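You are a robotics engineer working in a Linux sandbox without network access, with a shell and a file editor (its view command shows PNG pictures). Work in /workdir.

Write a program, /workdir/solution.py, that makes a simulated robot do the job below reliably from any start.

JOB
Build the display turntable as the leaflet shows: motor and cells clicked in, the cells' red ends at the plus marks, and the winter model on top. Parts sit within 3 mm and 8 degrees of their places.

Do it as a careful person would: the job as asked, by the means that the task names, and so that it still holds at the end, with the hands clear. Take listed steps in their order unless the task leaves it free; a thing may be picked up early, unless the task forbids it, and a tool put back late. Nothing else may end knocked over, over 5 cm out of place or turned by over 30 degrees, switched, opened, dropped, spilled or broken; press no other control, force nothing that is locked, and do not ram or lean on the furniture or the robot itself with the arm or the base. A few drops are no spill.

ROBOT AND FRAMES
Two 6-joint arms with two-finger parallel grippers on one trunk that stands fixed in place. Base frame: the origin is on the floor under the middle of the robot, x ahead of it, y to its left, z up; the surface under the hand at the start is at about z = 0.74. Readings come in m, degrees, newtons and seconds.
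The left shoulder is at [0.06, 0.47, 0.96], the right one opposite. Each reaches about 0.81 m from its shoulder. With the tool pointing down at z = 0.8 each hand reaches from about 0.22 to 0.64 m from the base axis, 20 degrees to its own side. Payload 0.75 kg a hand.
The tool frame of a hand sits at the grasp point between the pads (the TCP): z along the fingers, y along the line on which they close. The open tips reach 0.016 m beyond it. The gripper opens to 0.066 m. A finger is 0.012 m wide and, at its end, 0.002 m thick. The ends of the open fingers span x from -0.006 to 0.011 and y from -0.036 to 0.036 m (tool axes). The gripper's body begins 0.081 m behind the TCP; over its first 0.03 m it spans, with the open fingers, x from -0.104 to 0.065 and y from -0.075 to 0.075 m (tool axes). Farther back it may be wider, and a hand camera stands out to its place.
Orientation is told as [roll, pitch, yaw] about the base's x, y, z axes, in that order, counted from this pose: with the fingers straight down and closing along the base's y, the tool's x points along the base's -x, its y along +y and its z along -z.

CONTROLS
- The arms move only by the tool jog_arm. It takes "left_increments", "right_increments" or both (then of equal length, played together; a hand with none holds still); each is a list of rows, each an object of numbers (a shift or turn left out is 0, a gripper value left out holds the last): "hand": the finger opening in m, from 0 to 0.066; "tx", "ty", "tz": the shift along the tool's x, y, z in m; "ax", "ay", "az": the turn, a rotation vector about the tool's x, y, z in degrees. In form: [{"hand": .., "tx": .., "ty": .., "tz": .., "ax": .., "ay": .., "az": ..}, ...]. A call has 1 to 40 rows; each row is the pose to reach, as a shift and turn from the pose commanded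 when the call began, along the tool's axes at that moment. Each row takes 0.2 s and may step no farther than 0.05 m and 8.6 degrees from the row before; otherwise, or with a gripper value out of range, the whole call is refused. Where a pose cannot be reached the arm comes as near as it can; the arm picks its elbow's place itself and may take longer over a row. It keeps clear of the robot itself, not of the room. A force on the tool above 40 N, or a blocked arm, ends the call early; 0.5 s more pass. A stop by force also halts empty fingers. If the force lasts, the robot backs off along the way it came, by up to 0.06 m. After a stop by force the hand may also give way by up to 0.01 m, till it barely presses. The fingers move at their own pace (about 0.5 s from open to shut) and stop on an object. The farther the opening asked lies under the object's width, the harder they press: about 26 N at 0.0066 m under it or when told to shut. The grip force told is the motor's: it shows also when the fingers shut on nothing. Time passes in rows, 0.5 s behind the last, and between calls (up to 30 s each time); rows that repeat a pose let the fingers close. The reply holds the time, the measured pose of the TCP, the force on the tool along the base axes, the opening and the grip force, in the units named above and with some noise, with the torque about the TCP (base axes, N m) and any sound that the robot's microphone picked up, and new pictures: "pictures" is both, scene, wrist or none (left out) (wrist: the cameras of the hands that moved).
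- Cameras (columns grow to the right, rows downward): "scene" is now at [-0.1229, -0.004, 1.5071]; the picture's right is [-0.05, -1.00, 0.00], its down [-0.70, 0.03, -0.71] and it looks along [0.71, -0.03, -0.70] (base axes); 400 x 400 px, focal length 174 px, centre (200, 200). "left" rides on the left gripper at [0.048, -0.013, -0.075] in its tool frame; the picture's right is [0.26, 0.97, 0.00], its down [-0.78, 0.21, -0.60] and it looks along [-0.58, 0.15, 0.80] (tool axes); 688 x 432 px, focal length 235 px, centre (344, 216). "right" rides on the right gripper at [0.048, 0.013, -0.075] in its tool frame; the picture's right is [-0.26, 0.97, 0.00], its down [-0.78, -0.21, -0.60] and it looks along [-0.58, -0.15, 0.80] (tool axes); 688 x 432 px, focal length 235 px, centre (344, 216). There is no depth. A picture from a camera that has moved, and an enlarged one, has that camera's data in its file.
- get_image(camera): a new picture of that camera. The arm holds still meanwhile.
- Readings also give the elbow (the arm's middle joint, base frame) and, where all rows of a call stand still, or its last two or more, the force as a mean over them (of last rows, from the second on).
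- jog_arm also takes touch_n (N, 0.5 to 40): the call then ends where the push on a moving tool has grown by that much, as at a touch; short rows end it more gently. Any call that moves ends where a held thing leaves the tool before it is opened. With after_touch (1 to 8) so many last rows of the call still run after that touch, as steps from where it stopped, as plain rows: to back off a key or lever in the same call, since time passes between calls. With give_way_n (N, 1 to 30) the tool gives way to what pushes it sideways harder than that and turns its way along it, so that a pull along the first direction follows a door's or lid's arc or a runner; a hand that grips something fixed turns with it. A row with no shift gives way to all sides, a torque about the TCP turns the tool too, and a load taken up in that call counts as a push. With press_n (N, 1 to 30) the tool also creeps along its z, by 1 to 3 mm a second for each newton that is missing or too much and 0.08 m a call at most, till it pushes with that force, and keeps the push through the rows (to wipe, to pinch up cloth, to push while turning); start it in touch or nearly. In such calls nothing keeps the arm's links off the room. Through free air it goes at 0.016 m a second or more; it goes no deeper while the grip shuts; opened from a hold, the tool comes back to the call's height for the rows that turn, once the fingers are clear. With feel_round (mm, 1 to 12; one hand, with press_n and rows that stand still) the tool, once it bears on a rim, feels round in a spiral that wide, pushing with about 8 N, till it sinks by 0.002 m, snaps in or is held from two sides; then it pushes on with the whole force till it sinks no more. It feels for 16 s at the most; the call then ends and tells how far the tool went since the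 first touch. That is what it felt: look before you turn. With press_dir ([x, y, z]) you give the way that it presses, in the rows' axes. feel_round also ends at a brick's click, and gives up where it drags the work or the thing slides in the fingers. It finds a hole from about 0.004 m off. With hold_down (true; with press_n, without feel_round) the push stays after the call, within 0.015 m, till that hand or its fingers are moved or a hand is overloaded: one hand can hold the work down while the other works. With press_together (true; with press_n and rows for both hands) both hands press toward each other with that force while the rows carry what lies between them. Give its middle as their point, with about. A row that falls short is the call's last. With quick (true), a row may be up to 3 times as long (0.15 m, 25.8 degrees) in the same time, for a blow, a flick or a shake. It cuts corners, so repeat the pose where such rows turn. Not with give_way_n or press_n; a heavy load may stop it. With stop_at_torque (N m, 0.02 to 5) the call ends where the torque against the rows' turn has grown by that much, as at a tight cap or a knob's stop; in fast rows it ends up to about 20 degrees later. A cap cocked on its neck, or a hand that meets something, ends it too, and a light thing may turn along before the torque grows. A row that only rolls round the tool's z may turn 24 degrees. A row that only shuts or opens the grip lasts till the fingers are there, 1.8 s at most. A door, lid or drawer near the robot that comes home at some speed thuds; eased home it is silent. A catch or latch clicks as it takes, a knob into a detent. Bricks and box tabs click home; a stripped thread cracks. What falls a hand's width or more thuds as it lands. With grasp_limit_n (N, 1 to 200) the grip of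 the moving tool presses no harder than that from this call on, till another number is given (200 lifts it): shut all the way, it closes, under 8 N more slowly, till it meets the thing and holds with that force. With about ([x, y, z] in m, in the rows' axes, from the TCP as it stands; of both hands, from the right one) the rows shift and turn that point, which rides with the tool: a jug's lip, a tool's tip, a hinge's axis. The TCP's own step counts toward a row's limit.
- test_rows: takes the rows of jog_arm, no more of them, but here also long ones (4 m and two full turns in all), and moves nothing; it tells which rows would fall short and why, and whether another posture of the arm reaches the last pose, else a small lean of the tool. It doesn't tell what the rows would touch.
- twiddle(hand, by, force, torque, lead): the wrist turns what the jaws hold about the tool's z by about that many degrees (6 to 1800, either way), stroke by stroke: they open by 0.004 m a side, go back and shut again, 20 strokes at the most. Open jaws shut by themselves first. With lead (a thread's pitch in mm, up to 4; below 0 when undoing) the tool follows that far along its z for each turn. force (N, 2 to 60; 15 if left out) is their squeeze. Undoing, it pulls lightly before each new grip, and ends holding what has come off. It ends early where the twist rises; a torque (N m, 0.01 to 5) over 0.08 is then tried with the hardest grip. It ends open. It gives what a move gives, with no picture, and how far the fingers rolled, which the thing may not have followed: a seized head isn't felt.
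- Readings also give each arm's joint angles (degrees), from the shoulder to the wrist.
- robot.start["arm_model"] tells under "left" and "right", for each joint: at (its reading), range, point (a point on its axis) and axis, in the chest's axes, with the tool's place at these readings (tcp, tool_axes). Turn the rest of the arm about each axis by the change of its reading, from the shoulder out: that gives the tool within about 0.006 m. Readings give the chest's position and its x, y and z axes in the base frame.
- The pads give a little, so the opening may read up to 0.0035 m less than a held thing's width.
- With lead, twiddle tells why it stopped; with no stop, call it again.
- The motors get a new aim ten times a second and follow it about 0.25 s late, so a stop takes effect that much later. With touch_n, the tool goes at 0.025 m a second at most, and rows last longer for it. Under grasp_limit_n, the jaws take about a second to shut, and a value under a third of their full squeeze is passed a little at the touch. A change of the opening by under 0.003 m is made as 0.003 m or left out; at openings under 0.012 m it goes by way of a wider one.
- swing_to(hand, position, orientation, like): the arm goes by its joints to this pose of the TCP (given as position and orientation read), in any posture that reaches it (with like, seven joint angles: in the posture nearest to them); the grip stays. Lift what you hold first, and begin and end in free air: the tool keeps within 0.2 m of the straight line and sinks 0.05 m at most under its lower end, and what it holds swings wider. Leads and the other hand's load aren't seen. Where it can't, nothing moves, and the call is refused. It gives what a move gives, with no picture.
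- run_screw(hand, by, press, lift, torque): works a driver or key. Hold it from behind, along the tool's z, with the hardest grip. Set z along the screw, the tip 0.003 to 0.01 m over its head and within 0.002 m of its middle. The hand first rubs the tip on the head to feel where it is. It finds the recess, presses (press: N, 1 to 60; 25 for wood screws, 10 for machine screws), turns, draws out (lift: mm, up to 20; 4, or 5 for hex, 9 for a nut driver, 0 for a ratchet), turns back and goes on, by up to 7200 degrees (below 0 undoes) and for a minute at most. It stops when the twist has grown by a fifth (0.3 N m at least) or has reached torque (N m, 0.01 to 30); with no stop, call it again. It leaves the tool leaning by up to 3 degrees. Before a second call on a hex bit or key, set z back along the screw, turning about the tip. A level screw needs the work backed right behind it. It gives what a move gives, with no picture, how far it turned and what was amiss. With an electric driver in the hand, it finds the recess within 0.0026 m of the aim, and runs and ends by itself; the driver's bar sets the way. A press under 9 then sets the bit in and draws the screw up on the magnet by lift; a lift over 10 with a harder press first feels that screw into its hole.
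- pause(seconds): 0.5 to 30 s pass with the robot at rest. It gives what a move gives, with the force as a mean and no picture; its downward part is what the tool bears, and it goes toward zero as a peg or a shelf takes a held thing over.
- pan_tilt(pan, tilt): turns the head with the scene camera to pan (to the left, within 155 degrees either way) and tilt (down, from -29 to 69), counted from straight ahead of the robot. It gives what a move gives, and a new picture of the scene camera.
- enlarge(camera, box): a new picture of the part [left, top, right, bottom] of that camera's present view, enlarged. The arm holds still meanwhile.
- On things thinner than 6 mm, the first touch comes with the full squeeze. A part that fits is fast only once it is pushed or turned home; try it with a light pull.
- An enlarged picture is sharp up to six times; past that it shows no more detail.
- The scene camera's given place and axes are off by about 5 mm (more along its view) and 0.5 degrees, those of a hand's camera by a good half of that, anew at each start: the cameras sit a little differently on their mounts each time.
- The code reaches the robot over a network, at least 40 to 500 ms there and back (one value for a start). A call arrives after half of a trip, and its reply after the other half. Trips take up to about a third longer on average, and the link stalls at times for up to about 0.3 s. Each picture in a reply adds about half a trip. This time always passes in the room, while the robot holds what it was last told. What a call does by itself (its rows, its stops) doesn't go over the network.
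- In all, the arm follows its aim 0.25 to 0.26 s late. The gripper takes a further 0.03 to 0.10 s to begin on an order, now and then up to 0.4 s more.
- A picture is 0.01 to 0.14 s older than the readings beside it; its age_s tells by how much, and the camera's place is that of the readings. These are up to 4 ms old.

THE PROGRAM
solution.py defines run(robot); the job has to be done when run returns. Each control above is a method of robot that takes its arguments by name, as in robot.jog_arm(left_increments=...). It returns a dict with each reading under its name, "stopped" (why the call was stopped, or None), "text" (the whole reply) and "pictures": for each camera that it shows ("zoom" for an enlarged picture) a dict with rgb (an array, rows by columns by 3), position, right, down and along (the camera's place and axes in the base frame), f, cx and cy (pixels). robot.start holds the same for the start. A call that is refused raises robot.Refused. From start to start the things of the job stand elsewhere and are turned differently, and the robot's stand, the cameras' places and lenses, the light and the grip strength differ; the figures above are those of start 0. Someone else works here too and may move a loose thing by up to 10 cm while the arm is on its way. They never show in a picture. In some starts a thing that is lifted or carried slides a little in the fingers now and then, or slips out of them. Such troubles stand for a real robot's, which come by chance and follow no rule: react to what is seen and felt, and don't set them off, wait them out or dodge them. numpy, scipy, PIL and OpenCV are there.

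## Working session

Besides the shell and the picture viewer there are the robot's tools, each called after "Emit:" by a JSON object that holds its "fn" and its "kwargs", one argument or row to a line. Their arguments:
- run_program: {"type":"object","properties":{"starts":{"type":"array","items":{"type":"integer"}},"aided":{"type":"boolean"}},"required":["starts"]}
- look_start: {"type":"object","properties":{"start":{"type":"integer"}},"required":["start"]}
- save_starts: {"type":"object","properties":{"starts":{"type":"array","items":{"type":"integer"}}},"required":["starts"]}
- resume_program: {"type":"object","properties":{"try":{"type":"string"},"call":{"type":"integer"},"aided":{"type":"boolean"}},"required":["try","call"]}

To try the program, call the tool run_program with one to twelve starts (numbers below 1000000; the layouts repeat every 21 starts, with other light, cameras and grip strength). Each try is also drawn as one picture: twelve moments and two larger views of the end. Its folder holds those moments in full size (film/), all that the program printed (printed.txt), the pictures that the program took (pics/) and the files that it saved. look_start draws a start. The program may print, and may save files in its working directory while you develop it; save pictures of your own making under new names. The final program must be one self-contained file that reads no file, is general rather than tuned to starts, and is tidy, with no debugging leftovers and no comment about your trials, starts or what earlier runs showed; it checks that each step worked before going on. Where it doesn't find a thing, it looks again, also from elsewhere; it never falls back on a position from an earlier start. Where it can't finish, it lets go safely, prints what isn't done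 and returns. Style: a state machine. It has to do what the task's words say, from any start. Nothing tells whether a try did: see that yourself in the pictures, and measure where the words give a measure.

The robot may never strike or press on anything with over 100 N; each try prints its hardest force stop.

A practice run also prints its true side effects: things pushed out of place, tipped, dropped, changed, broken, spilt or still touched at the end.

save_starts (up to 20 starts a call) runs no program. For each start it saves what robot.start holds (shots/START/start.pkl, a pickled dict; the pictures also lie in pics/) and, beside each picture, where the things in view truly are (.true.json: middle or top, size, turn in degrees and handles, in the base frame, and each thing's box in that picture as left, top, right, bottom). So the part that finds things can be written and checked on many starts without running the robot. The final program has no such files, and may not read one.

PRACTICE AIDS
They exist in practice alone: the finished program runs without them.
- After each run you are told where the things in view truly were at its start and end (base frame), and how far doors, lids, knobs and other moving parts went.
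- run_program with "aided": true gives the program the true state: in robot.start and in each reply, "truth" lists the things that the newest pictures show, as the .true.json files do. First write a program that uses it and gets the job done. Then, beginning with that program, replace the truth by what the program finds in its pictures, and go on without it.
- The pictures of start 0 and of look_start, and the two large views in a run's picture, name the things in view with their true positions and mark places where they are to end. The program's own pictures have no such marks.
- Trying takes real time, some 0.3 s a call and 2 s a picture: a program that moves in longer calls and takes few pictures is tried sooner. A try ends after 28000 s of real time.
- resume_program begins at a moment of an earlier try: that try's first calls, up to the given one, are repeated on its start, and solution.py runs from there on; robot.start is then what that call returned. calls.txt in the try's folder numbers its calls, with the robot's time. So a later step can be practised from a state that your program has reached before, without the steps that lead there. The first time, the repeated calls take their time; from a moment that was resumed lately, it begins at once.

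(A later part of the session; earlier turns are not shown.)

```bash
cd /workdir; cat src/h_builder.py
```

```text
# ---------------------------------------------------------------- the state machine

class State(enum.Enum):
    SURVEY, CALIBRATE, CHOOSE, FETCH, SET_DOWN, SEAT, CHECK, INSPECT, RECOVER, GIVE_UP, DONE = range(11)


@dataclass
class Job:
    """A thing to be taken to its step's seat or, without a step, to a spot on the table."""
    thing: Thing
    plan: Plan
    step: Step = None
    spot: np.ndarray = None
    gripped: bool = False


def spot_poses(thing, spot):
    """The ways in which a thing may be set down at a spot; the base keeps its direction."""
    yaws = [heading(thing.pose[:3, 0])] if thing.kind is BASE else np.radians(range(0, 360, 15))
    return [flat(*spot, yaw) @ thing.kind.stances[0] for yaw in yaws]


class Builder:
    def __init__(self, robot):
        self.robot = robot
        self.left, self.right = self.arms = [Arm(robot, side) for side in ('left', 'right')]
        self.calibration = Calibration(self.arms, .74)
        self.correction, self.calibrated = np.zeros(3), False
        self.loose, self.clutter, self.doubted = [], 0., []
        self.done, self.inspected, self.job, self.troubles = [], False, None, 0

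    def run(self):
        state = State.SURVEY
        while state is not State.DONE:
            try:
                state = getattr(self, state.name.lower())()
            except (Trouble, self.robot.Refused) as trouble:
                print(f'{state.name.lower()}: {trouble}')
                self.troubles += 1
                state = State.DONE if state is State.GIVE_UP else State.RECOVER if self.troubles < 25 else State.GIVE_UP

    # What is known

    @property
    def table(self):
        return self.calibration.table

    def seated(self, base=None):
        base = self.calibration.base if base is None else base
        return [Thing(step.kind, base @ step.seat) for step in self.done]

    def relief(self, without=()):
        things = self.loose + self.seated() + [Thing(BASE, self.calibration.base)]
        return Relief([thing for thing in things if thing not in without and thing.kind not in without], self.clutter, self.table)

    def carried(self, arm):
        job = self.job
        return [Thing(job.thing.kind, arm.pose @ arm.held)] if job and job.gripped and job.plan.arm is arm else []

    # Moving about

    def park(self, arm):
        pose = frame((.28, .5 * arm.sign, 1.03), TOOL_DOWN)
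        if arm.aim is None and arm.pose[2, 3] > .93:
            arm.swing(arm.solve(pose))
        elif norm(arm.pose[:3, 3] - pose[:3, 3]) > .04:
            self.cross(arm, pose)

    def travel(self, arm, pose, gap=None):
        self.park(self.right if arm is self.left else self.left)
        self.cross(arm, pose, gap)

    def cross(self, arm, pose, gap=None):
        """Up, across over everything on the way, and down to the pose."""
        relief, cloud = self.relief(without=[thing.kind for thing in self.carried(arm) if thing.kind is BASE]), hand_cloud(OPEN)
        for thing in self.carried(arm):
            corners = carry(arm.held, thing.kind.shape.corners)
            cloud = np.r_[cloud, corners, (corners + arm.held[:3, 3]) / 2]
        way = [arm.camera(joints) @ arm.grip_in_camera for joints in [arm.joints] + arm.line(pose)]
        level = min(max(each[2, 3] - relief.room(carry(each, cloud), 18) for each in way) + .018, self.table + .17)
        arm.rise(level)
        above = next((shifted(pose, Z * step) for step in np.arange(level - pose[2, 3], 4 * MM, -5 * MM)
                      if arm.solve(shifted(pose, Z * step)) is not None), None)
        if above is not None:
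            arm.move(above, gap)
        arm.move(pose, gap, .03 if above is None else .01)

    def viewpoint(self, arm, target, swing, back, height):
        """A pose from which the hand's camera sees the target, or None."""
        outward = unit((target - arm.shoulder) * (1, 1, 0))
        back = max(back, (target - arm.shoulder) @ outward - .64)
        swing = np.clip(swing, -50, 50) if back > .09 else swing
        relief, cloud = self.relief(), hand_cloud(OPEN)
        for lean in range(0, 33, 4):
            facing = turn(np.cross(outward, Z) * lean * DEG) @ turn(Z * (heading(outward) + swing * DEG)) @ TOOL_DOWN
            pose = frame(target + Z * height - outward * back, facing)
            if arm.stretch(pose) < .585 and arm.solve(pose) is not None and relief.room(carry(pose, cloud), 18) > .015:
                return pose
        return None

    # Looking with the hands

    def sight_base(self, arm):
        """Fits the base in the hand's view, feeds the calibration, and gives its pose as this hand sees it."""
        view, base = arm.look(), self.calibration.base
        for radius, yaws in ((.012, (0,)), (.045, range(-24, 25, 6))):
            backdrop = Drawing(view, [thing.body for thing in self.seated() * (radius < .02) + self.carried(arm)])
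            pose = search(backdrop, BASE.shape, [base @ twist for twist in turns(Z, yaws)], radius).pose
            for _ in range(2):
                backdrop = Drawing(view, [thing.body for thing in self.seated(pose) + self.carried(arm)])
                sighting = fit(backdrop, BASE.shape, pose, pose, spread(5, 15))
                pose = sighting.pose
            if sighting.score > .7 and sighting.count > 100:
                break
        else:
            raise Trouble('the base is not where it was')
        if not self.calibration.update(arm, view, sighting):
            self.calibration.base_moved(pose)
            self.calibration.update(arm, view, sighting)
        return arm.camera(arm.joints) @ inverse(view.pose) @ pose

    def look_round_base(self, arm):
        for swing, back, height in ((0, .06, .11), (80, .03, .1), (-80, .03, .1), (160, 0, .11), (0, .14, .09)):
            pose = self.viewpoint(arm, self.calibration.base[:3, 3], swing, back, height)
            if pose is not None:
                self.travel(arm, pose, OPEN)
                self.sight_base(arm)

    def sight_fingers(self, arm):
        """Finds the fingers' ends in the hand's own view, and with them how its camera is mounted."""
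        for yaw in (0, -50, 50):
            self.travel(arm, frame((.3, .35 * arm.sign, .96), turn(Z * yaw * DEG) @ TOOL_DOWN), OPEN)
            view, shape = arm.look(), fingertips_shape(arm.gap)
            view.screens = []
            backdrop, expected = Drawing(view, []), view.pose @ arm.grip_in_camera
            start = search(backdrop, shape, [expected], .012, level=False).pose
            sighting = fit(backdrop, shape, start, expected, spread(.1, 3), reaches=(8, 6, 4, 3, 2.5))
            if sighting.score > .7:
                arm.grip_in_camera = inverse(view.pose) @ sighting.pose
                arm.mount = TIPS @ inverse(arm.grip_in_camera)
                return
        raise Trouble(f'the {arm.side} fingers are not seen')

    def close_view(self, arm, thing, margin):
        """A view enlarged on a thing, so far that it and a margin round it just fit."""
        distance = norm(thing.middle - arm.camera(arm.joints)[:3, 3])
        view = arm.look(thing.middle, np.clip(.85 * distance / (thing.kind.radius + margin), 1, 3))
        return view

    def sight_loose(self, arm, thing, radius):
        """The pose of a thing that is expected within the radius of where it was seen."""
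        kind, view = thing.kind, self.close_view(arm, thing, radius + .01)
        if kind is BASE:
            return self.sight_base(arm)
        backdrop = Drawing(view, [(BASE.shape, self.calibration.base)] + [other.body for other in self.seated()])
        swings = (0,) if kind.axis is Z else range(-36, 37, 12) if radius > .01 else (0,)
        sighting = kind.locate(backdrop, [nudged(thing.pose, np.r_[Z * swing * DEG, 0, 0, 0]) for swing in swings], radius)
        if sighting.score < kind.plain:
            ground = thing.pose[:3, 3] * (1, 1, 0) + Z * self.ground(thing.pose)
            sighting = max(sighting, kind.recognise(backdrop, ground, radius), key=lambda each: each.score)
        if sighting.score < .55:
            self.doubted.append((kind, thing.pose[:3, 3]))
            raise Trouble(f'the {kind.name} is not where it was seen')
        return sighting.pose

    def ground(self, pose):
        return self.table + FLOOR * (apart(pose, self.calibration.base) < BASE.radius - .008)

    def sight_held(self, arm):
        """Measures how the part sits between the fingers, where it can only slide along the pads or turn on them."""
        thing = self.carried(arm)[0]
        view = self.close_view(arm, thing, .02)
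        view.pose = inverse(arm.grip_in_camera)
        backdrop, best = Drawing(view, []), None
        for slide, tip in ((0, 0), (4, 0), (-4, 0), (0, 12), (0, -12), (8, 0), (-8, 0), (0, 24), (0, -24)):
            start = shifted(frame(rotation=turn(Y * tip * DEG)) @ arm.held, X * slide * MM)
            sighting = thing.kind.fit(backdrop, start, spread([.3, 5, .3], [3, .1, 2]))
            best = sighting if best is None or sighting.score > best.score + .05 else best
            if best.score > thing.kind.plain:
                break
        if best.score < .5:
            raise Trouble(f'the {thing.kind.name} is not seen in the hand')
        arm.held = best.pose

    def check_grip(self, arm):
        if abs(arm.gap / MM - (self.job.plan.grip.hold.width - 1.3)) > 3.5 + 4 * (self.job.thing.kind is MODEL):
            raise Trouble(f'the {self.job.thing.kind.name} is not in the fingers')

    def sits(self, arm, step, base):
        """Whether the hand's camera sees the step's part in its place."""
        kind, thing = step.kind, Thing(step.kind, base @ step.seat)
        view = self.close_view(arm, thing, .02)
        others = [(BASE.shape, base)] + [(each.kind.shape, base @ each.seat) for each in self.done if each is not step]
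        sighting = kind.fit(Drawing(view, others), thing.pose, spread(4, 3))
        miss = difference(inverse(base) @ sighting.pose, step.seat)
        twist = miss[:3] if kind.axis is None else np.cross(miss[:3], step.seat[:3, :3] @ kind.axis)
        return sighting.score > .55 and norm(miss[3:]) < 3 * MM and norm(twist) < 8 * DEG

    def let_go(self, arm):
        job = self.job
        arm.load = 0.
        arm.relax()
        arm.grip(min(OPEN, max(arm.gap + 8 * MM, 16 * MM)))
        job.gripped, arm.held = False, np.eye(4)
        arm.rise(arm.pose[2, 3] + .045)

    # The states

    def survey(self):
        for arm in self.arms:
            self.park(arm)
        survey = Survey(mosaic(self.robot, self.table, self.correction), self.table, self.done, self.doubted)
        covered = any(step.kind is PLATTER for step in self.done)
        self.loose, self.clutter = [thing for thing in survey.things if not (covered and thing.kind is PLATTER)], survey.clutter()
        if not covered and survey.base is None:
            raise Trouble('the base is not found')
        if not self.calibrated:
            self.calibration.base_moved(survey.base.pose)
            return State.CALIBRATE
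        if not covered and (apart(survey.base.pose, self.calibration.base) > .015 or
                            norm(difference(survey.base.pose, self.calibration.base)[:3]) > 8 * DEG):
            self.calibration.base_moved(survey.base.pose)
        return State.CHOOSE

    def calibrate(self):
        surveyed = self.calibration.base
        for arm in self.arms:
            self.sight_fingers(arm)
        self.calibration = Calibration(self.arms, self.table)
        self.calibration.base_moved(surveyed)
        for arm in self.arms[::-1]:
            self.look_round_base(arm)
        shift = difference(self.calibration.base, surveyed)[3:]
        self.correction, self.calibrated = self.correction + shift, True
        self.loose = [Thing(thing.kind, shifted(thing.pose, shift)) for thing in self.loose]
        self.clutter = ndimage.shift(self.clutter, (-shift[1] / MM, shift[0] / MM), order=0, mode='nearest')
        return State.CHOOSE

    def choose(self):
        step = next((step for step in STEPS if step not in self.done), None)
        if step is None:
            return State.DONE
        if step.kind is PLATTER and not self.inspected:
            return State.INSPECT
        self.job = self.base_job() if step.kind is not MODEL and self.awkwardness(self.calibration.base[:3, 3]) > .035 else None
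        self.job = self.job or self.step_job(step)
        return State.FETCH

    def awkwardness(self, places):
        """How far a base there stands beyond where both arms work on it with upright hands."""
        return np.maximum(*(norm((places - arm.shoulder)[..., :2]) - reach for arm, reach in zip(self.arms, (.505, .575))))

    def base_job(self):
        """Brings the base within easy reach, after clearing its new place of small parts."""
        base = Thing(BASE, self.calibration.base)
        small = [thing for thing in self.loose if thing.kind.radius < .04]
        places, room = self.relief(without=small + [BASE]).spots(np.arange(.28, .46, .005), np.arange(-.08, .16, .005))
        in_way = np.array([norm((places - thing.middle)[:, :2]) < BASE.radius + thing.kind.radius + .014 for thing in small])
        cost = np.maximum(self.awkwardness(places), 0) + .012 * in_way.sum(0) + .1 * np.maximum(BASE.radius + .03 - room, 0)
        best = np.argmin(np.where(room > BASE.radius + .008, cost, np.inf))
        if room[best] <= BASE.radius + .008 or self.awkwardness(places[best]) > self.awkwardness(base.pose[:3, 3]) - .02:
            return None
        spot = places[best] + Z * self.table
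        for thing, blocks in zip(small, in_way):
            if blocks[best]:
                return self.staging_job(thing, self.arms, keep_clear=spot)
        relief = self.relief(without=[BASE])
        plan = plan_move(self.arms, base, spot_poses(base, spot), False, relief, relief)
        return plan and Job(base, plan, spot=spot)

    def step_job(self, step):
        """Seats the handiest part of the step's kind, or first brings it where that can be done."""
        things = [thing for thing in self.loose if thing.kind is step.kind]
        if not things:
            raise Trouble(f'no {step.kind.name} is found')
        seats, jobs = [self.calibration.base @ seat for seat in step.seats], []
        for thing in things:
            relief = self.relief(without=[thing])
            plan = plan_move(self.arms, thing, seats, True, relief, relief)
            jobs += [Job(thing, plan, step)] if plan else []
        if jobs:
            return min(jobs, key=lambda job: job.plan.cost)
        return self.staging_job(min(things, key=lambda thing: norm(thing.middle - self.left.shoulder)), self.arms)

    def free_spots(self, thing, keep_clear=None):
        """Free spots on the table, first those that are near the thing and handy for the arm that is to seat it."""
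        places, room = self.relief(without=[thing]).spots(np.arange(.26, .6, .01), np.arange(-.5, .5, .01))
        if keep_clear is not None:
            room = np.minimum(room, norm((places - keep_clear)[:, :2]) - BASE.radius)
        reach = norm((places - (self.left if thing.kind.radius < .04 else self.right).shoulder)[:, :2])
        cost = 4 * np.maximum(np.abs(reach - .43) - .1, 0) + norm((places - thing.middle)[:, :2]) + \
            3 * np.maximum(thing.kind.radius + .04 - room, 0)
        cost[room < thing.kind.radius + .018] = np.inf
        while np.isfinite(cost.min()):
            place = places[cost.argmin()]
            yield place + Z * self.table
            cost[norm(places - place) < .035] = np.inf

    def staging_job(self, thing, arms, keep_clear=None):
        relief = self.relief(without=[thing])
        for spot in itertools.islice(self.free_spots(thing, keep_clear), 25):
            plan = plan_move(arms, thing, spot_poses(thing, spot), False, relief, relief)
            if plan:
                return Job(thing, plan, spot=spot)
        raise Trouble(f'the {thing.kind.name} cannot be taken where it lies')

    def targets(self, base):
        job = self.job
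        return [base @ seat for seat in job.step.seats] if job.step else spot_poses(job.thing, job.spot)

    def fetch(self):
        job = self.job
        arm, thing, kind = job.plan.arm, job.thing, job.thing.kind
        relief, surveyed = self.relief(without=[kind if kind is BASE else thing]), thing.pose
        clearance = carry(thing.pose, kind.shape.corners)[:, 2].max() - job.plan.pick[2, 3] + 9 * MM
        self.travel(arm, shifted(job.plan.pick, Z * (clearance + .03)), OPEN)
        thing.pose = self.sight_loose(arm, thing, .025)
        offset = (surveyed - thing.pose)[:3, 3] * (1, 1, 0) * (apart(surveyed, thing.pose) < .012)
        plan = plan_move([arm], thing, self.targets(self.calibration.base), job.step is not None, relief, relief, offset)
        if plan is None:
            return State.CHOOSE
        job.plan, grip = plan, inverse(thing.pose) @ plan.pick
        if norm(difference(plan.pick, arm.pose)[:3]) > 20 * DEG:
            self.travel(arm, shifted(plan.pick, Z * (clearance + .03)))
            thing.pose = self.sight_loose(arm, thing, .012)
        for _ in range(3):
            arm.settle(shifted(thing.pose @ grip, Z * clearance), 1.5 * MM, 3 * MM)
            before, seen = thing.pose, self.sight_loose(arm, thing, .006)
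            thing.pose = seen if kind.axis is not Z else frame(seen[:3, 3], turn(between(before[:3, 2], seen[:3, 2])) @ before[:3, :3])
            if apart(before, seen) < 3 * MM:
                break
        pick = thing.pose @ grip
        arm.grip(plan.grip.hold.opening)
        arm.sink(pick, -8 * MM, step=6 * MM)
        if arm.sink(pick, firmness=2) > 3.5 * MM:
            raise Trouble(f'the fingers do not get down round the {kind.name}')
        arm.settle(pick, 1 * MM, 1.8 * MM)
        arm.grip(0.)
        self.check_grip(arm)
        arm.held = inverse(arm.pose) @ thing.pose @ grip @ inverse(plan.grip.pose)
        arm.held[1, 3] = inverse(plan.grip.pose)[1, 3]
        job.gripped, arm.load = True, kind.weight
        self.loose = [other for other in self.loose if other is not thing]
        arm.rise(arm.pose[2, 3] + .015)
        self.check_grip(arm)
        return State.SEAT if job.step else State.SET_DOWN

    def handiest(self, arm, targets):
        """The target to which the hand brings the part most easily, as it holds it now."""
        relief = self.relief(without=[BASE] if self.job.thing.kind is BASE else [])
        poses = [target @ inverse(arm.held) for target in targets]
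        upright = np.argsort([pose[2, 2] for pose in poses])
        _, index = easiest(arm, [poses[index] for index in upright], arm.gap + 8 * MM, relief)
        if index is None:
            raise Trouble(f'the {self.job.thing.kind.name} cannot be put in place as it is held')
        return upright[index]

    def set_down(self):
        job = self.job
        arm, kind, targets = job.plan.arm, job.thing.kind, spot_poses(job.thing, job.spot)
        goal = targets[self.handiest(arm, targets)]
        self.travel(arm, shifted(goal, Z * .018) @ inverse(arm.held))
        self.check_grip(arm)
        arm.settle(shifted(goal, Z * .012), 2 * MM, 4 * MM)
        arm.load = 0.
        if arm.sink(goal, 6 * MM, firmness=1) > 8 * MM:
            raise Trouble(f'something is under the {kind.name}')
        self.let_go(arm)
        if kind is BASE:
            self.calibration.base_moved(goal)
            for each in (arm, self.left if arm is self.right else self.right):
                self.look_round_base(each)
        else:
            self.loose.append(Thing(kind, goal))
        return State.CHOOSE

    def line_up(self, arm, step, seat, base):
        """Hovers over the seat till the part in the hand and the base, seen together, agree; gives the base's pose."""
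        for _ in range(4):
            self.check_grip(arm)
            self.sight_held(arm)
            base = base if step.kind in (PLATTER, MODEL) else self.sight_base(arm)
            hover = shifted(base @ seat, Z * (step.kind.entry + 7 * MM))
            miss = arm.miss(hover)
            if norm(miss[3:5]) < 2 * MM and abs(miss[5]) < 6 * MM and norm(miss[:3]) < 3 * DEG:
                break
            arm.settle(hover, 1 * MM)
        return base

    def push_home(self, arm, step, goal):
        """Presses harder and harder till the part clicks; gives the height left."""
        for force in step.forces:
            if not arm.clicked:
                arm.press(force)
        arm.relax()
        return arm.miss(goal)[5]

    def seat(self):
        arm, step = self.job.plan.arm, self.job.step
        kind, base = step.kind, self.calibration.base
        seat = step.seats[self.handiest(arm, self.targets(base))]
        self.travel(arm, shifted(base @ seat, Z * (kind.entry + .012)) @ inverse(arm.held))
        for attempt in range(14):
            base = self.line_up(arm, step, seat, base)
            aside = .9 * MM * max(attempt - 1, 0) ** .5 * turn(Z * attempt * 137.5 * DEG) @ X
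            goal, arm.clicked = shifted(base @ seat, aside), False
            height = arm.sink(goal, 4 * MM, 2, free=kind.entry + 1.5 * MM)
            if step.forces and height < kind.entry - 3 * MM:
                height = self.push_home(arm, step, goal)
            if height < 3 * MM:
                self.let_go(arm)
                self.done.append(step)
                return State.CHECK
            arm.rise(arm.pose[2, 3] + kind.entry + 8 * MM - height)
        raise Trouble(f'the {kind.name} does not go into its place')

    def check(self):
        arm, step = self.job.plan.arm, self.job.step
        arm.grip(OPEN)
        base = self.calibration.base if step.kind in (PLATTER, MODEL) else self.sight_base(arm)
        if not self.sits(arm, step, base):
            self.done.remove(step)
            raise Trouble(f'the {step.kind.name} does not sit in its place')
        return State.CHOOSE

    def inspect(self):
        """Looks at all that is in the base before the platter covers it."""
        unseen = list(self.done)
        for swing in (0, 90, -90, 160):
            pose = self.viewpoint(self.right, self.calibration.base[:3, 3], swing, .01, .085)
            if unseen and pose is not None:
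                self.travel(self.right, pose, OPEN)
                base = self.sight_base(self.right)
                unseen = [step for step in unseen if not self.sits(self.right, step, base)]
        self.done = [step for step in self.done if step not in unseen]
        if unseen:
            raise Trouble('not in place: ' + ', '.join(step.kind.name for step in unseen))
        self.inspected = True
        return State.CHOOSE

    def recover(self):
        """Puts down what is still in the hand, then looks at the table anew."""
        job = self.job
        if job:
            arm = job.plan.arm
            arm.wait()
            if job.gripped and arm.gap > 3 * MM and job.step:
                job.step, job.thing.pose = None, arm.pose @ arm.held
                job.spot = next(self.free_spots(job.thing), None)
                if job.spot is not None:
                    return State.SET_DOWN
            self.let_go(arm)
            self.job = None
        return State.SURVEY

    def give_up(self):
        print('Not done:', ', '.join(step.kind.name for step in STEPS if step not in self.done))
        if self.job:
            self.let_go(self.job.plan.arm)
        return State.DONE


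def run(robot):
    builder = Builder(robot)
    builder.run()
    for arm in builder.arms:
        builder.park(arm)
```

```bash
cd /workdir; cat dev/wrap.py dev/dbg.py dev/mk.sh dev/lv.py dev/dry.py dev/sv.py dev/lay.py dev/mont.py; ls; ls runs shots
```

```text
import time,os,traceback
NAMES={'green cell':CELL,'orange roller':ROLLER,'small motor':MOTOR,'small gear':SMALL_GEAR,'large gear':LARGE_GEAR,'turntable platter':PLATTER,'turntable base':BASE,'mounted winter model':MODEL}
class G: n=0; robot=None; b=None; verbose=False; last=None
_print=print
def print(*a): _print('%4d'%len(G.robot.log),*a,flush=True)
def saveview(view,bodies,tag):
    G.n+=1; n='%03d_%d_%s'%(G.n,len(G.robot.log),tag.replace(' ',''))
    cv2.imwrite('o%s.jpg'%n,overlay(view,bodies)[...,::-1],[cv2.IMWRITE_JPEG_QUALITY,85])
    pickle.dump((cv2.imencode('.png',view.image.clip(0,255).astype(np.uint8))[1],view.f,view.centre,view.pose,[p for _,p in bodies],[p for _,p in view.screens],G.gap),open('v%s.pkl'%n,'wb'))
def wrap(cls,name):
    def deco(f):
        orig=getattr(cls,name); setattr(cls,name,lambda *a,**k:f(orig,*a,**k))
    return deco
@wrap(Arm,'look')
def _(o,s,*a,**k):
    G.last=o(s,*a,**k); G.gap=s.gap; return G.last
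@wrap(Arm,'take')
def _(o,s,r):
    o(s,r)
    if r.get('heard') and G.robot: print('      HEARD',r['heard'])
@wrap(Kind,'fit')
def _(o,s,*a,**k):
    r=o(s,*a,**k); G.fits.append(r); return r
@wrap(Model,'fit')
def _(o,s,*a,**k):
    r=o(s,*a,**k); G.fits.append(r); return r
G.fits=[]
def scores(): return ' '.join('%.2f'%f.score for f in G.fits[-8:])
@wrap(Calibration,'update')
def _(o,s,arm,view,sg):
    d=difference(sg.pose,s.base); r=o(s,arm,view,sg); print('    base',arm.side,'%.2f'%sg.score,sg.count,d6(d),'surprise %.1f'%s.surprise)
    if sg.score<.8 or not r: saveview(view,[(BASE.shape,sg.pose)],'base')
    return r
@wrap(Builder,'sight_base')
def _(o,s,arm):
    try: return o(s,arm)
    except Trouble: saveview(G.last,[(BASE.shape,s.calibration.base)],'nobase'); raise
@wrap(Builder,'sight_loose')
def _(o,s,arm,thing,radius):
    G.fits=[]; p=thing.pose
    try: p=o(s,arm,thing,radius); return p
    finally:
        if thing.kind is not BASE: print('    loose',thing.kind.name,scores(),d6(difference(p,thing.pose)),'z %.1f'%((p[2,3]-s.table)*1e3)); saveview(G.last,[(thing.kind.shape,p)],'loose'+thing.kind.name)
@wrap(Builder,'sight_held')
def _(o,s,arm):
    G.fits=[]; h=arm.held; k=s.job.thing.kind
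    try: o(s,arm)
    finally: print('    held',k.name,scores(),d6(difference(arm.held,h)),'gap %.1f'%(arm.gap*1e3)); saveview(G.last,[(k.shape,arm.held)],'held'+k.name)
@wrap(Builder,'sits')
def _(o,s,arm,step,base):
    G.fits=[]; r=o(s,arm,step,base); f=max(G.fits,key=lambda f:f.score); print('    sits',step.kind.name,r,scores(),d6(difference(inverse(base)@f.pose,step.seat))); saveview(G.last,[(step.kind.shape,f.pose)],'sits'+step.kind.name); return r
@wrap(Arm,'sink')
def _(o,s,goal,*a,**k):
    n=len(G.robot.log); tr=[]; nd=s.nudge
    def nudge(*x,**y): nd(*x,**y); tr.append('%.1f,%.1f,%.1f'%tuple(s.miss(goal)[3:]*1e3))
    s.nudge=nudge
    try: return o(s,goal,*a,**k)
    finally: del s.nudge; print('    sink',d6(s.miss(goal)),'F',s.force,'|',' '.join(tr) if 'free' in k else len(tr))
@wrap(Arm,'press')
def _(o,s,f):
    z=s.pose[2,3]
    try: o(s,f)
    finally: print('    press',f,'dz %.1f'%((s.pose[2,3]-z)*1e3),'F',s.force)
def state(name):
    @wrap(Builder,name)
    def _(o,s):
        G.b=s; j=s.job
        print(name.upper(),'t=%d/%d'%(max(a.reply['time_s'] for a in s.arms),time.time()-G.t0),*(() if name!='fetch' else (j.thing.kind.name,j.plan.arm.side,'seat' if j.step else 'spot %s'%j.spot,'cost %.1f pitch %d'%(j.plan.cost,j.plan.grip.pitch),show(j.thing.pose))))
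        if name in ('choose','fetch'): dump(s)
        r=o(s)
        if name=='survey': print('   ',' '.join('%s %.2f'%(t.kind.name,t.score) for t in s.loose))
        if name=='calibrate': print('   ',s.calibration.state[[0,1,2,3,4,5,12,13,14,15,16,17]]/DEG,'table %.1f'%(s.table*1e3),s.correction*1e3)
        return r
for _n in ('survey','calibrate','choose','fetch','set_down','seat','check','inspect','recover','give_up'): state(_n)
@wrap(Survey,'clutter')
def _(o,s):
    c=o(s); G.n+=1; im=overlay(s.view,[t.body for t in s.things+[s.base] if t],g=1)
    for lo,col in ((.005,(0,0,255)),(.02,(255,0,255))):
        m=(c>lo).astype(np.uint8); im[(cv2.dilate(m,np.ones((2,2)))-m)>0]=col
    n='%03d_%d_survey'%(G.n,len(G.robot.log)); cv2.imwrite('o%s.jpg'%n,np.rot90(im)[...,::-1]); v=s.view
    pickle.dump((cv2.imencode('.png',v.image.clip(0,255).astype(np.uint8))[1],v.f,v.centre,v.pose,[],[],0),open('v%s.pkl'%n,'wb')); return c
KINDS=list(NAMES.values())
def dump(s):
    arm=lambda a:{k:getattr(a,k) for k in ('mount','nominal_mount','offsets','grip_in_camera','gains','slack','aim')}
    c=s.calibration
    pickle.dump(dict(arms=[arm(a) for a in s.arms],cal=(c.state,c.covariance,c.mounts),correction=s.correction,loose=[(KINDS.index(t.kind),t.pose) for t in s.loose],clutter=cv2.imencode('.png',(s.clutter*1e4).astype(np.uint16))[1],done=[STEPS.index(x) for x in s.done],inspected=s.inspected),open('state%d.pkl'%len(G.robot.log),'wb'))
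def restore(s,d):
    for a,x in zip(s.arms,d['arms']): a.__dict__.update(x)
    c=s.calibration; c.state,c.covariance,c.mounts=d['cal']; s.correction=d['correction']; s.calibrated=True
    s.loose=[Thing(KINDS[k],p) for k,p in d['loose']]; s.clutter=cv2.imdecode(d['clutter'],-1).astype(np.float32)/1e4; s.done=[STEPS[i] for i in d['done']]; s.inspected=d['inspected']
_run=run
def run(robot):
    G.robot=robot=Logged(robot); G.t0=time.time()
    try: _run(robot)
    except Exception: _print(traceback.format_exc())
    finally: robot.save(); print('END troubles',G.b.troubles,'done',len(G.b.done),'real %d'%(time.time()-G.t0))

# ---- development only
import pickle
np.set_printoptions(suppress=True, linewidth=200, precision=2)
def show(p): return '[%s | %s]' % (' '.join('%.1f' % v for v in p[:3,3]*1e3), ' '.join('%.1f' % v for v in np.degrees(turn_vector(p[:3,:3]))))
def d6(d): return 'mm[%s] deg[%s]' % (' '.join('%.2f' % v for v in d[3:]*1e3), ' '.join('%.1f' % v for v in np.degrees(d[:3])))
def overlay(view, bodies, sc=1., g=.7, screens=False):
    im = np.clip(255*(np.clip(view.image,0,255)/255.)**g,0,255).astype(np.uint8); im = cv2.resize(im, None, fx=sc, fy=sc, interpolation=cv2.INTER_CUBIC)
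    for b,(shape,pose) in enumerate(bodies):
        o = Outline(Drawing(view, [x for i,x in enumerate(bodies) if i!=b]), shape, pose, True, 4.)
        for u,s in zip(o.pixels,o.signed): cv2.circle(im, tuple(np.round(((u+.5)*sc-.5)*8).astype(int)), 6, ((0,255,0) if b%2==0 else (255,255,0)) if s else (0,200,255), -1, cv2.LINE_AA, 3)
    if screens:
        m = cv2.resize((Drawing(view, []).paint==PAINT['hidden']).astype(np.uint8), im.shape[1::-1], interpolation=cv2.INTER_NEAREST)
        im[(cv2.dilate(m,np.ones((2,2)))-m)>0]=(255,0,255)
    return im
def tile(name, ims, cols=3):
    h=max(i.shape[0] for i in ims); w=max(i.shape[1] for i in ims); rows=-(-len(ims)//cols)
    A=np.zeros((h*rows,w*cols,3),np.uint8)
    for k,i in enumerate(ims): A[k//cols*h:k//cols*h+i.shape[0],k%cols*w:k%cols*w+i.shape[1]]=i
    cv2.imwrite(name,A[...,::-1])
class Logged:
    def __init__(s,robot): s.robot=robot; s.start=robot.start; s.Refused=robot.Refused; s.log=[]
    def __getattr__(s,name):
        def call(**k):
            r=getattr(s.robot,name)(**k); s.log.append((name,k,{a:b for a,b in r.items() if a!='pictures'})); return r
        return call
    def save(s): pickle.dump(s.log,open('log.pkl','wb'))
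STD=None
def news(a):
    return [l for l in a.reply['text'].split('\n') if l.strip() and not l.startswith(('left','right','chest','head','time_s')) or 'sound' in l or 'click' in l]
cd /workdir; cat src/*.py dev/dbg.py dev/wrap.py "$@" > solution.py; python3 -c "exec(open('/workdir/solution.py').read())"
import sys,glob,pickle,time
exec(''.join(open(f).read() for f in sorted(glob.glob('/workdir/src/*.py')))+open('/workdir/dev/dbg.py').read())
def loadview(f,shrink=1.):
    png,ff,c,pose,bodies,screens,gap=pickle.load(open(f,'rb')); im=cv2.imdecode(png,-1)
    if shrink!=1: im=cv2.resize(im,None,fx=shrink,fy=shrink,interpolation=cv2.INTER_AREA)
    v=View(dict(rgb=im,f=ff*shrink,cx=(c[0]+.5)*shrink,cy=(c[1]+.5)*shrink),pose,np.ones(3)); v.screens=[(hand_shape(gap),p) for p in screens]
    return v,bodies
KIND={k.name.replace(' ',''):k for k in (CELL,ROLLER,MOTOR,SMALL_GEAR,LARGE_GEAR,PLATTER,MODEL)}
import sys,time; sys.path.insert(0,'/workdir/dev')
import lay
exec(open('/workdir/dev/sv.py').read())
class R:
    Refused=KeyError
def setup(s):
    r=R(); r.start=pickle.load(open(f'/workdir/shots/{s}/start.pkl','rb')); b=Builder(r); T=lay.things(s); bodies=[]
    for t in T:
        p=flat(*t['centre'][:2],.74,t['yaw']*DEG); k=NAMES.get(t['name'])
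        if k is BASE: b.calibration.base_moved(p)
        elif k: b.loose.append(Thing(k,p@(flat(0,.017) if k is MODEL else np.eye(4))@k.stances[0]))
        elif 'rest' in t['name']: bodies.append((Shape().prism(oblong(t['size'][0]*500+2,t['size'][1]*500+2),0,11,'dark').done(),p))
    bx=b.calibration.base[0,3]; b.clutter=heights(bodies,.74,CORNER,EXTENT)[0]
    xs=CORNER[0]+np.arange(EXTENT[0])*MM; ys=CORNER[1]-np.arange(EXTENT[1])*MM
    b.clutter=np.maximum(b.clutter,np.where((ys[:,None]<.16)&(ys[:,None]>-.26),np.clip((xs-max(.69,bx+.1))*2,0,.3),0)); b.clutter[:,xs<.212]=.03; b.clutter=b.clutter.astype(np.float32)
    b.inspected=True; return b
if __name__=='__main__':
  for s in map(int,sys.argv[1:]):
    b=setup(s); out=[]; t0=time.time()
    try:
        for _ in range(22):
            if b.choose() is State.DONE: break
            j=b.job; k=j.thing.kind
            out.append('%s%s%s%d/%.0f'%(k.name[:3],j.plan.arm.side[0].upper(),'' if j.step else '>(%.2f %.2f)'%tuple(j.spot[:2]),j.plan.grip.pitch,j.plan.cost))
            if k is BASE: b.calibration.base_moved(spot_poses(j.thing,j.spot)[0]); continue
            b.loose.remove(j.thing)
            if j.step: b.done.append(j.step)
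            else:
                j.plan.arm.held=inverse(j.plan.grip.pose); j.plan.arm.gap=j.plan.grip.hold.width*MM; P=spot_poses(j.thing,j.spot); b.loose.append(Thing(k,P[b.handiest(j.plan.arm,P)]))
    except Trouble as e: out.append('TROUBLE %s'%e)
    print(s,'%.0fs'%(time.time()-t0),' '.join(out),flush=True)
exec(open('/workdir/dev/lv.py').read())
def scenelog(s):
    log=pickle.load(open(f'/workdir/runs/008_start{s}/log.pkl','rb'))
    whole=[r['pictures']['scene'] for n,k,r,c in log if n=='pan_tilt'][0]; tiles=[r['pictures']['zoom'] for n,k,r,c in log if n=='enlarge']
    T=[]
    for n,k,r,c in log:
        for t in r.get('truth',[]):
            if not any(u['name']==t['name'] and np.allclose(u['centre'],t['centre'],atol=2e-3) for u in T): T.append(t)
    return whole,tiles,T
class FakeScene:
    """Replays logged tiles: serves any box from the best logged tile."""
    def __init__(s,whole,tiles): s.whole,s.tiles,s.n=whole,tiles,0
    def pan_tilt(s,**k): return dict(pictures=dict(scene=s.whole))
    def enlarge(s,camera,box):
        s.n+=1; return dict(pictures=dict(zoom=s.tiles[min(s.n,len(s.tiles))-1]))
NAMES={'green cell':CELL,'orange roller':ROLLER,'small motor':MOTOR,'small gear':SMALL_GEAR,'large gear':LARGE_GEAR,'turntable platter':PLATTER,'turntable base':BASE,'mounted winter model':MODEL}
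def drawsurvey(sv):
    im=overlay(sv.view,[t.body for t in sv.things],g=1); c=sv.clutter(); 
    for lo,col in ((.005,(0,0,255)),(.02,(255,0,255))):
        m=(c>lo).astype(np.uint8); im[(cv2.dilate(m,np.ones((3,3)))-m)>0]=col
    return np.ascontiguousarray(np.rot90(im))
import json,glob,numpy as np
L,R=np.array([.06,.47]),np.array([.06,-.47])
RAD={'small gear':17,'large gear':28,'orange roller':12,'small motor':12,'green cell':26,'turntable platter':91,'mounted winter model':70,'cell rest':35,'roller rest':35}
def things(s):
    T=[]
    for f in glob.glob(f'shots/{s}/pics/*.true.json'):
        d=json.load(open(f)); d=d if isinstance(d,list) else d.get('things',d)
        for t in d:
            if not any(u['name']==t['name'] and np.allclose(u['centre'],t['centre'],atol=1e-3) for u in T): T.append(t)
    return T
if __name__=='__main__':
  for s in range(20):
    T=things(s); b=[t for t in T if t['name']=='turntable base'][0]; c=np.array(b['centre'][:2])
    sm=[t for t in T if t['name'] in ('small gear','large gear','orange roller','small motor','green cell')]
    d=sorted((round(min(np.linalg.norm(np.array(t['centre'][:2])-a) for a in (L,R)),3),t['name'].split()[-1][:4]+('R' if t['centre'][1]<0 else '')) for t in sm)
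    best=None
    for x in np.arange(.305,.45,.005):
        for y in np.arange(-.03,.15,.005):
            p=np.array([x,y]); clear=min(np.linalg.norm(p-t['centre'][:2])-RAD[t['name']]/1e3-.092 for t in T if t['name'] in RAD)
            cost=max(np.linalg.norm(p-L)-.51,np.linalg.norm(p-R)-.58)
            if clear>.012 and (best is None or cost<best[0]): best=(round(cost,3),round(x,3),round(y,3))
    big=[round(np.linalg.norm(np.array(t['centre'][:2])-R),2) for t in T if t['name'] in('turntable platter','mounted winter model')]
    print(s,len(sm),'base %.3f %.3f'%(np.linalg.norm(c-L),np.linalg.norm(c-R)),[float(v) for v in best or []],' '.join('%s%.2f'%(n,v) for v,n in d if v>.56 or n[-1]=='R'),'|',*big)
  print([(t['name'],t['size']) for t in T if 'rest' in t['name'] or 'leaf' in t['name']], set(t['name'] for t in T))
import sys, os
from PIL import Image, ImageDraw
# usage: mont.py out cols scale files...   (env G = gamma)
out, cols, sc = sys.argv[1], int(sys.argv[2]), float(sys.argv[3])
g=float(os.environ.get('G',1))
ims=[Image.open(f).convert('RGB').point(lambda v:255*(v/255)**g) for f in sys.argv[4:]]
ims=[i.resize((int(i.width*sc),int(i.height*sc)),Image.LANCZOS) for i in ims]
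w=max(i.width for i in ims); h=max(i.height for i in ims)
rows=(len(ims)+cols-1)//cols
M=Image.new('RGB',(w*cols,h*rows))
for k,(i,f) in enumerate(zip(ims,sys.argv[4:])):
    ImageDraw.Draw(i).text((3,3),f.split('/')[-1],fill=(0,255,255))
    M.paste(i,((k%cols)*w,(k//cols)*h))
M.save(out)
dev
pics
runs
shots
solution.py
src
start0
runs:
002_start1
003_start0
004_start0
005_start11
006_start19
007_start12
007_start4
007_start6
007_start7
008_start0
008_start1
008_start2
008_start3
008_start4
008_start5
008_start6
008_start7
008_start8
008_start9
009_start4
010_start4
011_start4
012_start4
013_start4
014_start4
015_start4
016_start4
017_start4
018_start4
019_start4
020_start4

shots:
0
1
10
11
12
13
14
15
16
17
18
19
2
3
4
5
6
7
8
9
```

```bash
cd /workdir; ls runs/017_start4 | head -20; cut -c1-200 runs/017_start4/printed.txt | head -120
```

```text
calls.txt
film
film.png
log.pkl
o001_11_survey.jpg
o002_39_loosesmallgear.jpg
o003_41_loosesmallgear.jpg
o004_101_survey.jpg
o005_167_loosecell.jpg
o006_169_loosecell.jpg
o007_189_heldcell.jpg
o008_195_heldcell.jpg
o009_226_sitscell.jpg
o010_230_loosecell.jpg
o011_234_loosecell.jpg
o012_259_survey.jpg
o013_261_loosecell.jpg
o014_267_loosecell.jpg
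o015_282_heldcell.jpg
o016_285_heldcell.jpg
   0 SURVEY t=0/0
  11     platter 0.92 model 0.93 large gear 0.93 cell 0.96 cell 0.87 roller 0.92 roller 0.83 roller 0.78 small gear 0.84 motor 0.72
  11 CALIBRATE t=3/17
  18     base right 0.98 528 mm[23.56 10.57 0.67] deg[-1.5 -2.6 0.9] surprise 1.3
  20     base right 0.98 728 mm[-1.77 -0.19 -0.29] deg[0.2 -0.0 0.0] surprise 1.0
  22     base right 0.98 805 mm[-0.54 0.60 -0.32] deg[0.0 0.2 0.1] surprise 1.2
  24     base right 0.93 822 mm[-0.21 0.40 0.42] deg[0.0 -0.1 0.0] surprise 1.1
  26     base right 0.99 443 mm[0.02 -0.69 -0.34] deg[-0.1 0.0 -0.1] surprise 1.1
  29     base left 0.96 574 mm[7.73 -14.28 0.34] deg[-1.9 -0.1 -2.2] surprise 1.3
  31     base left 0.99 787 mm[-0.83 0.27 0.09] deg[0.3 0.3 0.1] surprise 1.0
  33     base left 0.97 746 mm[0.23 0.79 -0.02] deg[0.4 0.2 -0.1] surprise 1.7
  35     base left 0.96 818 mm[0.09 -0.09 0.18] deg[0.1 -0.3 -0.1] surprise 1.0
  37     base left 0.97 489 mm[0.39 0.34 -0.70] deg[-0.3 -0.3 0.1] surprise 1.8
  37     [ 0.31  0.01 -0.21 -1.07  1.36  1.74 -0.97 -0.08  0.08  2.89  0.59 -1.21] table 739.6 [16.46 10.93 -0.41]
  37 CHOOSE t=87/73
  37 FETCH t=87/73 small gear left spot [0.3  0.19 0.74] cost 0.0 pitch 0 [308.5 149.6 739.6 | -0.0 0.0 0.0]
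  39     loose small gear 0.94 0.95 mm[-3.74 1.01 0.00] deg[-0.0 -0.0 -0.0] z 0.0
  41     loose small gear 0.91 0.93 mm[0.67 0.17 0.00] deg[0.0 0.0 -0.0] z 0.0
  43     sink mm[-0.87 0.25 8.98] deg[-0.0 0.1 0.2] F [-0.6  1.4  2.4] | 1
  46     sink mm[-0.79 0.62 -0.13] deg[0.1 0.0 0.2] F [-1.4  2.2  4.9] | 3
  48 SET_DOWN t=101/83
  56     sink mm[1.22 -0.96 -0.19] deg[-0.2 -0.3 0.1] F [-4.   4.7 15.5] | 6
  59 CHOOSE t=114/96
  59 FETCH t=114/97 base right spot [0.33 0.04 0.74] cost 2.3 pitch -16 [466.7 -14.4 747.6 | 0.0 0.0 -92.6]
  63     base right 0.98 713 mm[0.12 -0.34 0.00] deg[-0.1 -0.1 0.0] surprise 0.7
  66     base right 0.97 791 mm[0.13 -0.36 -0.08] deg[-0.1 -0.0 -0.0] surprise 0.9
  69     sink mm[-1.16 -1.69 6.93] deg[-0.4 0.4 -0.1] F [ 0.5 -0.5  1.6] | 2
  71     sink mm[-1.80 -1.37 -3.63] deg[-0.7 0.8 -0.0] F [-2.8 -3.9  1.6] | 2
  82 SET_DOWN t=145/120
  87 set_down: the right arm was stopped: stopped in row 4 (right hand): the force on the tool passed its limit at 40 N (the readings are from after the stop); the commanded pose is now the measured o
  87 RECOVER t=152/129
  91 SURVEY t=157/133
 101     platter 0.91 model 0.91 large gear 0.94 cell 0.98 cell 0.96 roller 0.94 roller 0.88 roller 0.78 small gear 0.91 motor 0.76
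 101 CHOOSE t=162/150
 101 FETCH t=162/151 base right spot [0.33 0.04 0.74] cost 1.0 pitch -8 [443.4 -40.1 747.7 | 0.0 0.0 -90.8]
 104     base right 0.96 723 mm[-0.31 -0.12 -0.05] deg[-0.0 0.0 0.4] surprise 0.1
 112     base right 0.98 802 mm[0.16 -0.42 0.06] deg[0.0 -0.0 -0.0] surprise 1.0
 117     sink mm[0.15 -1.09 8.80] deg[-1.2 0.7 0.3] F [-3.6 -6.4 -0.1] | 4
 120     sink mm[-0.97 -1.78 -0.08] deg[-1.0 0.8 0.4] F [-5.1 -5.8  0.4] | 3
 123 SET_DOWN t=203/176
 141     sink mm[1.34 -0.54 -0.75] deg[-0.3 -0.1 0.3] F [-1.9 -3.1  7. ] | 4
 146     base right 0.98 568 mm[0.28 0.41 -1.06] deg[-0.1 -0.0 0.6] surprise 2.0
 148     base right 0.98 731 mm[-0.10 0.11 -0.29] deg[-0.0 -0.0 0.0] surprise 0.7
 150     base right 0.97 784 mm[0.10 0.10 -0.20] deg[-0.0 -0.0 0.1] surprise 0.6
 152     base right 0.93 784 mm[0.01 0.18 -0.11] deg[-0.0 0.0 0.0] surprise 0.5
 154     base right 0.96 388 mm[0.28 0.21 0.17] deg[0.1 -0.1 -0.1] surprise 0.9
 157     base left 0.94 593 mm[0.37 -0.89 -0.90] deg[0.1 -0.1 0.0] surprise 1.8
 159     base left 0.97 763 mm[-0.50 0.35 0.27] deg[0.1 0.1 0.0] surprise 1.4
 161     base left 0.97 805 mm[0.02 0.31 0.31] deg[0.1 0.0 0.1] surprise 1.1
 163     base left 0.97 789 mm[-0.21 -0.14 0.05] deg[0.1 -0.2 -0.0] surprise 0.9
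 165     base left 0.97 468 mm[0.56 0.13 -0.39] deg[-0.2 -0.3 0.2] surprise 1.8
 165 CHOOSE t=291/247
 165 FETCH t=291/247 cell left seat cost 1.3 pitch 0 [443.2 291.1 746.4 | -0.1 -5.3 -3.1]
 167     loose cell 0.61 0.91 mm[-4.21 2.17 3.67] deg[-0.2 -3.7 -0.6] z 10.9
 169     loose cell 0.62 0.57 0.42 0.58 mm[-0.51 0.92 -0.00] deg[0.0 0.0 -0.7] z 10.9
 173     sink mm[0.53 0.76 8.23] deg[-0.1 0.0 0.3] F [-2.1  1.4  1.8] | 3
 178     sink mm[-0.73 1.55 0.27] deg[0.2 0.4 -0.1] F [-2.5  1.2  1. ] | 5
 185 SEAT t=315/264
 189     held cell 0.54 0.79 0.79 0.79 0.35 0.21 0.79 0.57 mm[0.05 0.04 -1.04] deg[-0.0 1.8 -0.3] gap 12.9
 190     base left 0.99 835 mm[0.44 1.19 -0.33] deg[0.3 0.0 0.0] surprise 2.8
 195     held cell 0.52 0.25 0.71 0.72 0.26 0.16 0.14 0.71 mm[-0.01 0.00 0.00] deg[-0.0 0.0 -0.1] gap 12.9
 196     base left 0.99 814 mm[0.48 0.31 0.29] deg[0.1 -0.0 -0.1] surprise 1.8
 216       HEARD snap
 219     sink mm[-0.30 0.09 0.40] deg[0.8 0.0 0.2] F [-6.6  9.6 18.8] | 0.1,1.1,18.0 -1.6,0.3,17.4 -0.0,-1.4,17.7 0.3,2.3,17.5 0.7,0.5,17.8 -0.9,-0.7,17.8 -1.1,0.6,17.4 1.2,1.0,18.5 0.7,0.6,18.5 -0.1,
 223 CHECK t=362/313
 225     base left 0.97 839 mm[-0.12 0.11 -0.13] deg[0.1 -0.1 -0.1] surprise 0.9
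 226     sits cell True 0.76 mm[0.26 0.26 0.18] deg[0.4 -1.0 -0.8]
 226 CHOOSE t=363/316
 226 FETCH t=363/316 cell left seat cost 0.5 pitch 0 [472.9 205.3 746.7 | -0.0 -0.0 -146.7]
 230     loose cell 0.90 0.96 mm[-2.50 1.58 0.01] deg[-0.0 0.0 0.5] z 6.7
 234     loose cell 0.40 0.62 0.50 0.60 mm[0.80 0.67 2.25] deg[0.1 -0.1 0.1] z 9.0
 237     sink mm[-0.35 1.35 8.20] deg[0.5 0.1 -0.0] F [-3.   1.1  2.2] | 2
 240     sink mm[0.25 -0.24 0.84] deg[0.0 -0.1 0.2] F [-2.2  1.4  1.4] | 3
 242 SEAT t=384/331
 245 seat: the left arm was stopped: stopped in row 5 (left hand): the held thing left the tool; the commanded pose is now the measured one
 245 RECOVER t=392/339
 249 SURVEY t=397/342
 259     platter 0.91 model 0.93 large gear 0.95 cell 0.88 roller 0.92 roller 0.90 roller 0.80 small gear 0.91 motor 0.77
 259 CHOOSE t=401/357
 259 FETCH t=401/357 cell left seat cost 5.3 pitch 0 [263.2 42.6 755.0 | -0.0 -0.0 -119.2]
 261     loose cell 0.45 0.95 mm[-7.28 -1.86 6.27] deg[-1.7 0.9 -0.2] z 21.3
 267     loose cell 0.69 0.64 0.41 0.61 mm[0.07 0.15 -0.00] deg[0.0 -0.0 0.3] z 21.3
 271     sink mm[0.27 -1.15 8.92] deg[0.2 -0.0 -0.2] F [-0.9  2.1  0.9] | 3
 275     sink mm[1.00 -1.12 -0.16] deg[0.2 -0.0 -0.1] F [-2.4  2.8  2.9] | 4
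 278 SEAT t=437/378
 282     held cell 0.34 0.59 0.62 0.60 0.32 0.11 0.19 0.37 mm[1.05 -0.00 -1.51] deg[-0.0 0.7 -0.1] gap 12.9
 283     base left 0.96 781 mm[0.68 0.13 0.14] deg[0.1 -0.2 0.1] surprise 2.2
 285     held cell 0.41 0.65 0.66 0.64 0.36 0.20 0.20 0.64 mm[-0.15 0.00 0.22] deg[-0.0 0.6 -0.1] gap 12.9
 286     base left 0.95 795 mm[0.34 0.19 0.04] deg[0.1 -0.1 0.1] surprise 1.5
 299       HEARD snap
 303     sink mm[0.06 0.26 1.18] deg[0.7 0.2 0.0] F [-4.6  7.9 14.3] | 0.1,-1.9,17.5 -1.3,1.2,15.1 0.3,-2.2,15.3 0.1,0.9,14.6 -0.3,-3.1,15.2 0.9,-0.8,14.6 0.2,0.6,14.3 0.4,0.2,12.2 -0.8,1.3,8.1 -0.4,0
 307 CHECK t=470/419
 309     base left 0.97 807 mm[-0.00 -0.51 0.07] deg[0.0 -0.1 0.1] surprise 1.5
 310     sits cell True 0.89 mm[0.28 0.34 0.26] deg[0.6 -0.8 -0.3]
 310 CHOOSE t=471/421
 310 FETCH t=471/422 motor left seat cost 0.2 pitch 0 [431.4 154.0 740.0 | -0.0 0.0 -0.0]
 314     loose motor 0.53 0.70 mm[0.92 -1.38 0.09] deg[-5.0 -8.8 2.1] z -0.3
 320     loose motor 0.57 0.54 0.63 0.74 0.07 0.09 mm[-3.04 2.36 0.27] deg[5.0 8.8 -2.1] z 0.0
 324     loose motor 0.62 0.53 0.64 0.50 0.09 0.13 mm[-0.43 -0.62 -0.01] deg[0.0 0.0 -2.1] z -0.0
 328     sink mm[-0.19 -0.55 8.22] deg[0.2 0.4 0.0] F [-0.6  0.8  1.6] | 3
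 331     sink mm[-0.94 0.07 -0.54] deg[0.4 0.6 0.0] F [-1.5  0.7  1.4] | 3
 333 SEAT t=499/440
 337     held motor 0.69 mm[0.88 0.13 -0.49] deg[0.4 1.2 0.0] gap 22.4
 338     base left 0.86 420 mm[-0.03 -1.15 0.77] deg[-0.0 -0.1 0.1] surprise 2.8
 351     sink mm[0.14 -0.06 -0.60] deg[0.5 0.5 0.2] F [-6.1  8.2 16.2] | -1.8,1.3,17.3 -1.7,0.8,17.1 0.1,-0.3,17.0 0.3,-2.2,14.0 -0.7,0.2,11.5 1.2,-1.6,8.9 -0.3,0.2,7.2 1.3,-1.5,5.5 -0.5,-0.2,3.1 0.2,
 352     press 8 dz 0.2 F [ 1.2 -2.2  8.8]
 353     press 14 dz -0.1 F [ 1.1 -1.  11.2]
 354       HEARD snap
 354     press 22 dz -1.0 F [ 3.6 -4.8 17.1]
 358 CHECK t=532/476
 360     base left 0.87 535 mm[-0.11 -0.58 0.28] deg[-0.0 0.0 -0.0] surprise 1.5
 361     sits motor False 0.71 mm[2.03 -0.66 -3.36] deg[-1.9 -4.0 -0.5]
 361 check: the motor does not sit in its place
 361 RECOVER t=533/479
 365 SURVEY t=538/482
 375     platter 0.93 model 0.96 large gear 0.94 roller 0.94 roller 0.82 roller 0.74 small gear 0.93 motor 0.74
 375 CHOOSE t=542/500
 375 FETCH t=542/500 motor left seat cost 0.3 pitch 0 [361.2 97.1 747.8 | -0.0 0.0 0.0]
 377     loose motor 0.75 0.75 mm[-3.11 0.18 -0.01] deg[-0.0 0.0 -0.0] z 8.0
 379     loose motor 0.76 0.80 mm[0.34 0.28 -0.00] deg[-0.0 0.0 0.0] z 8.0
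```

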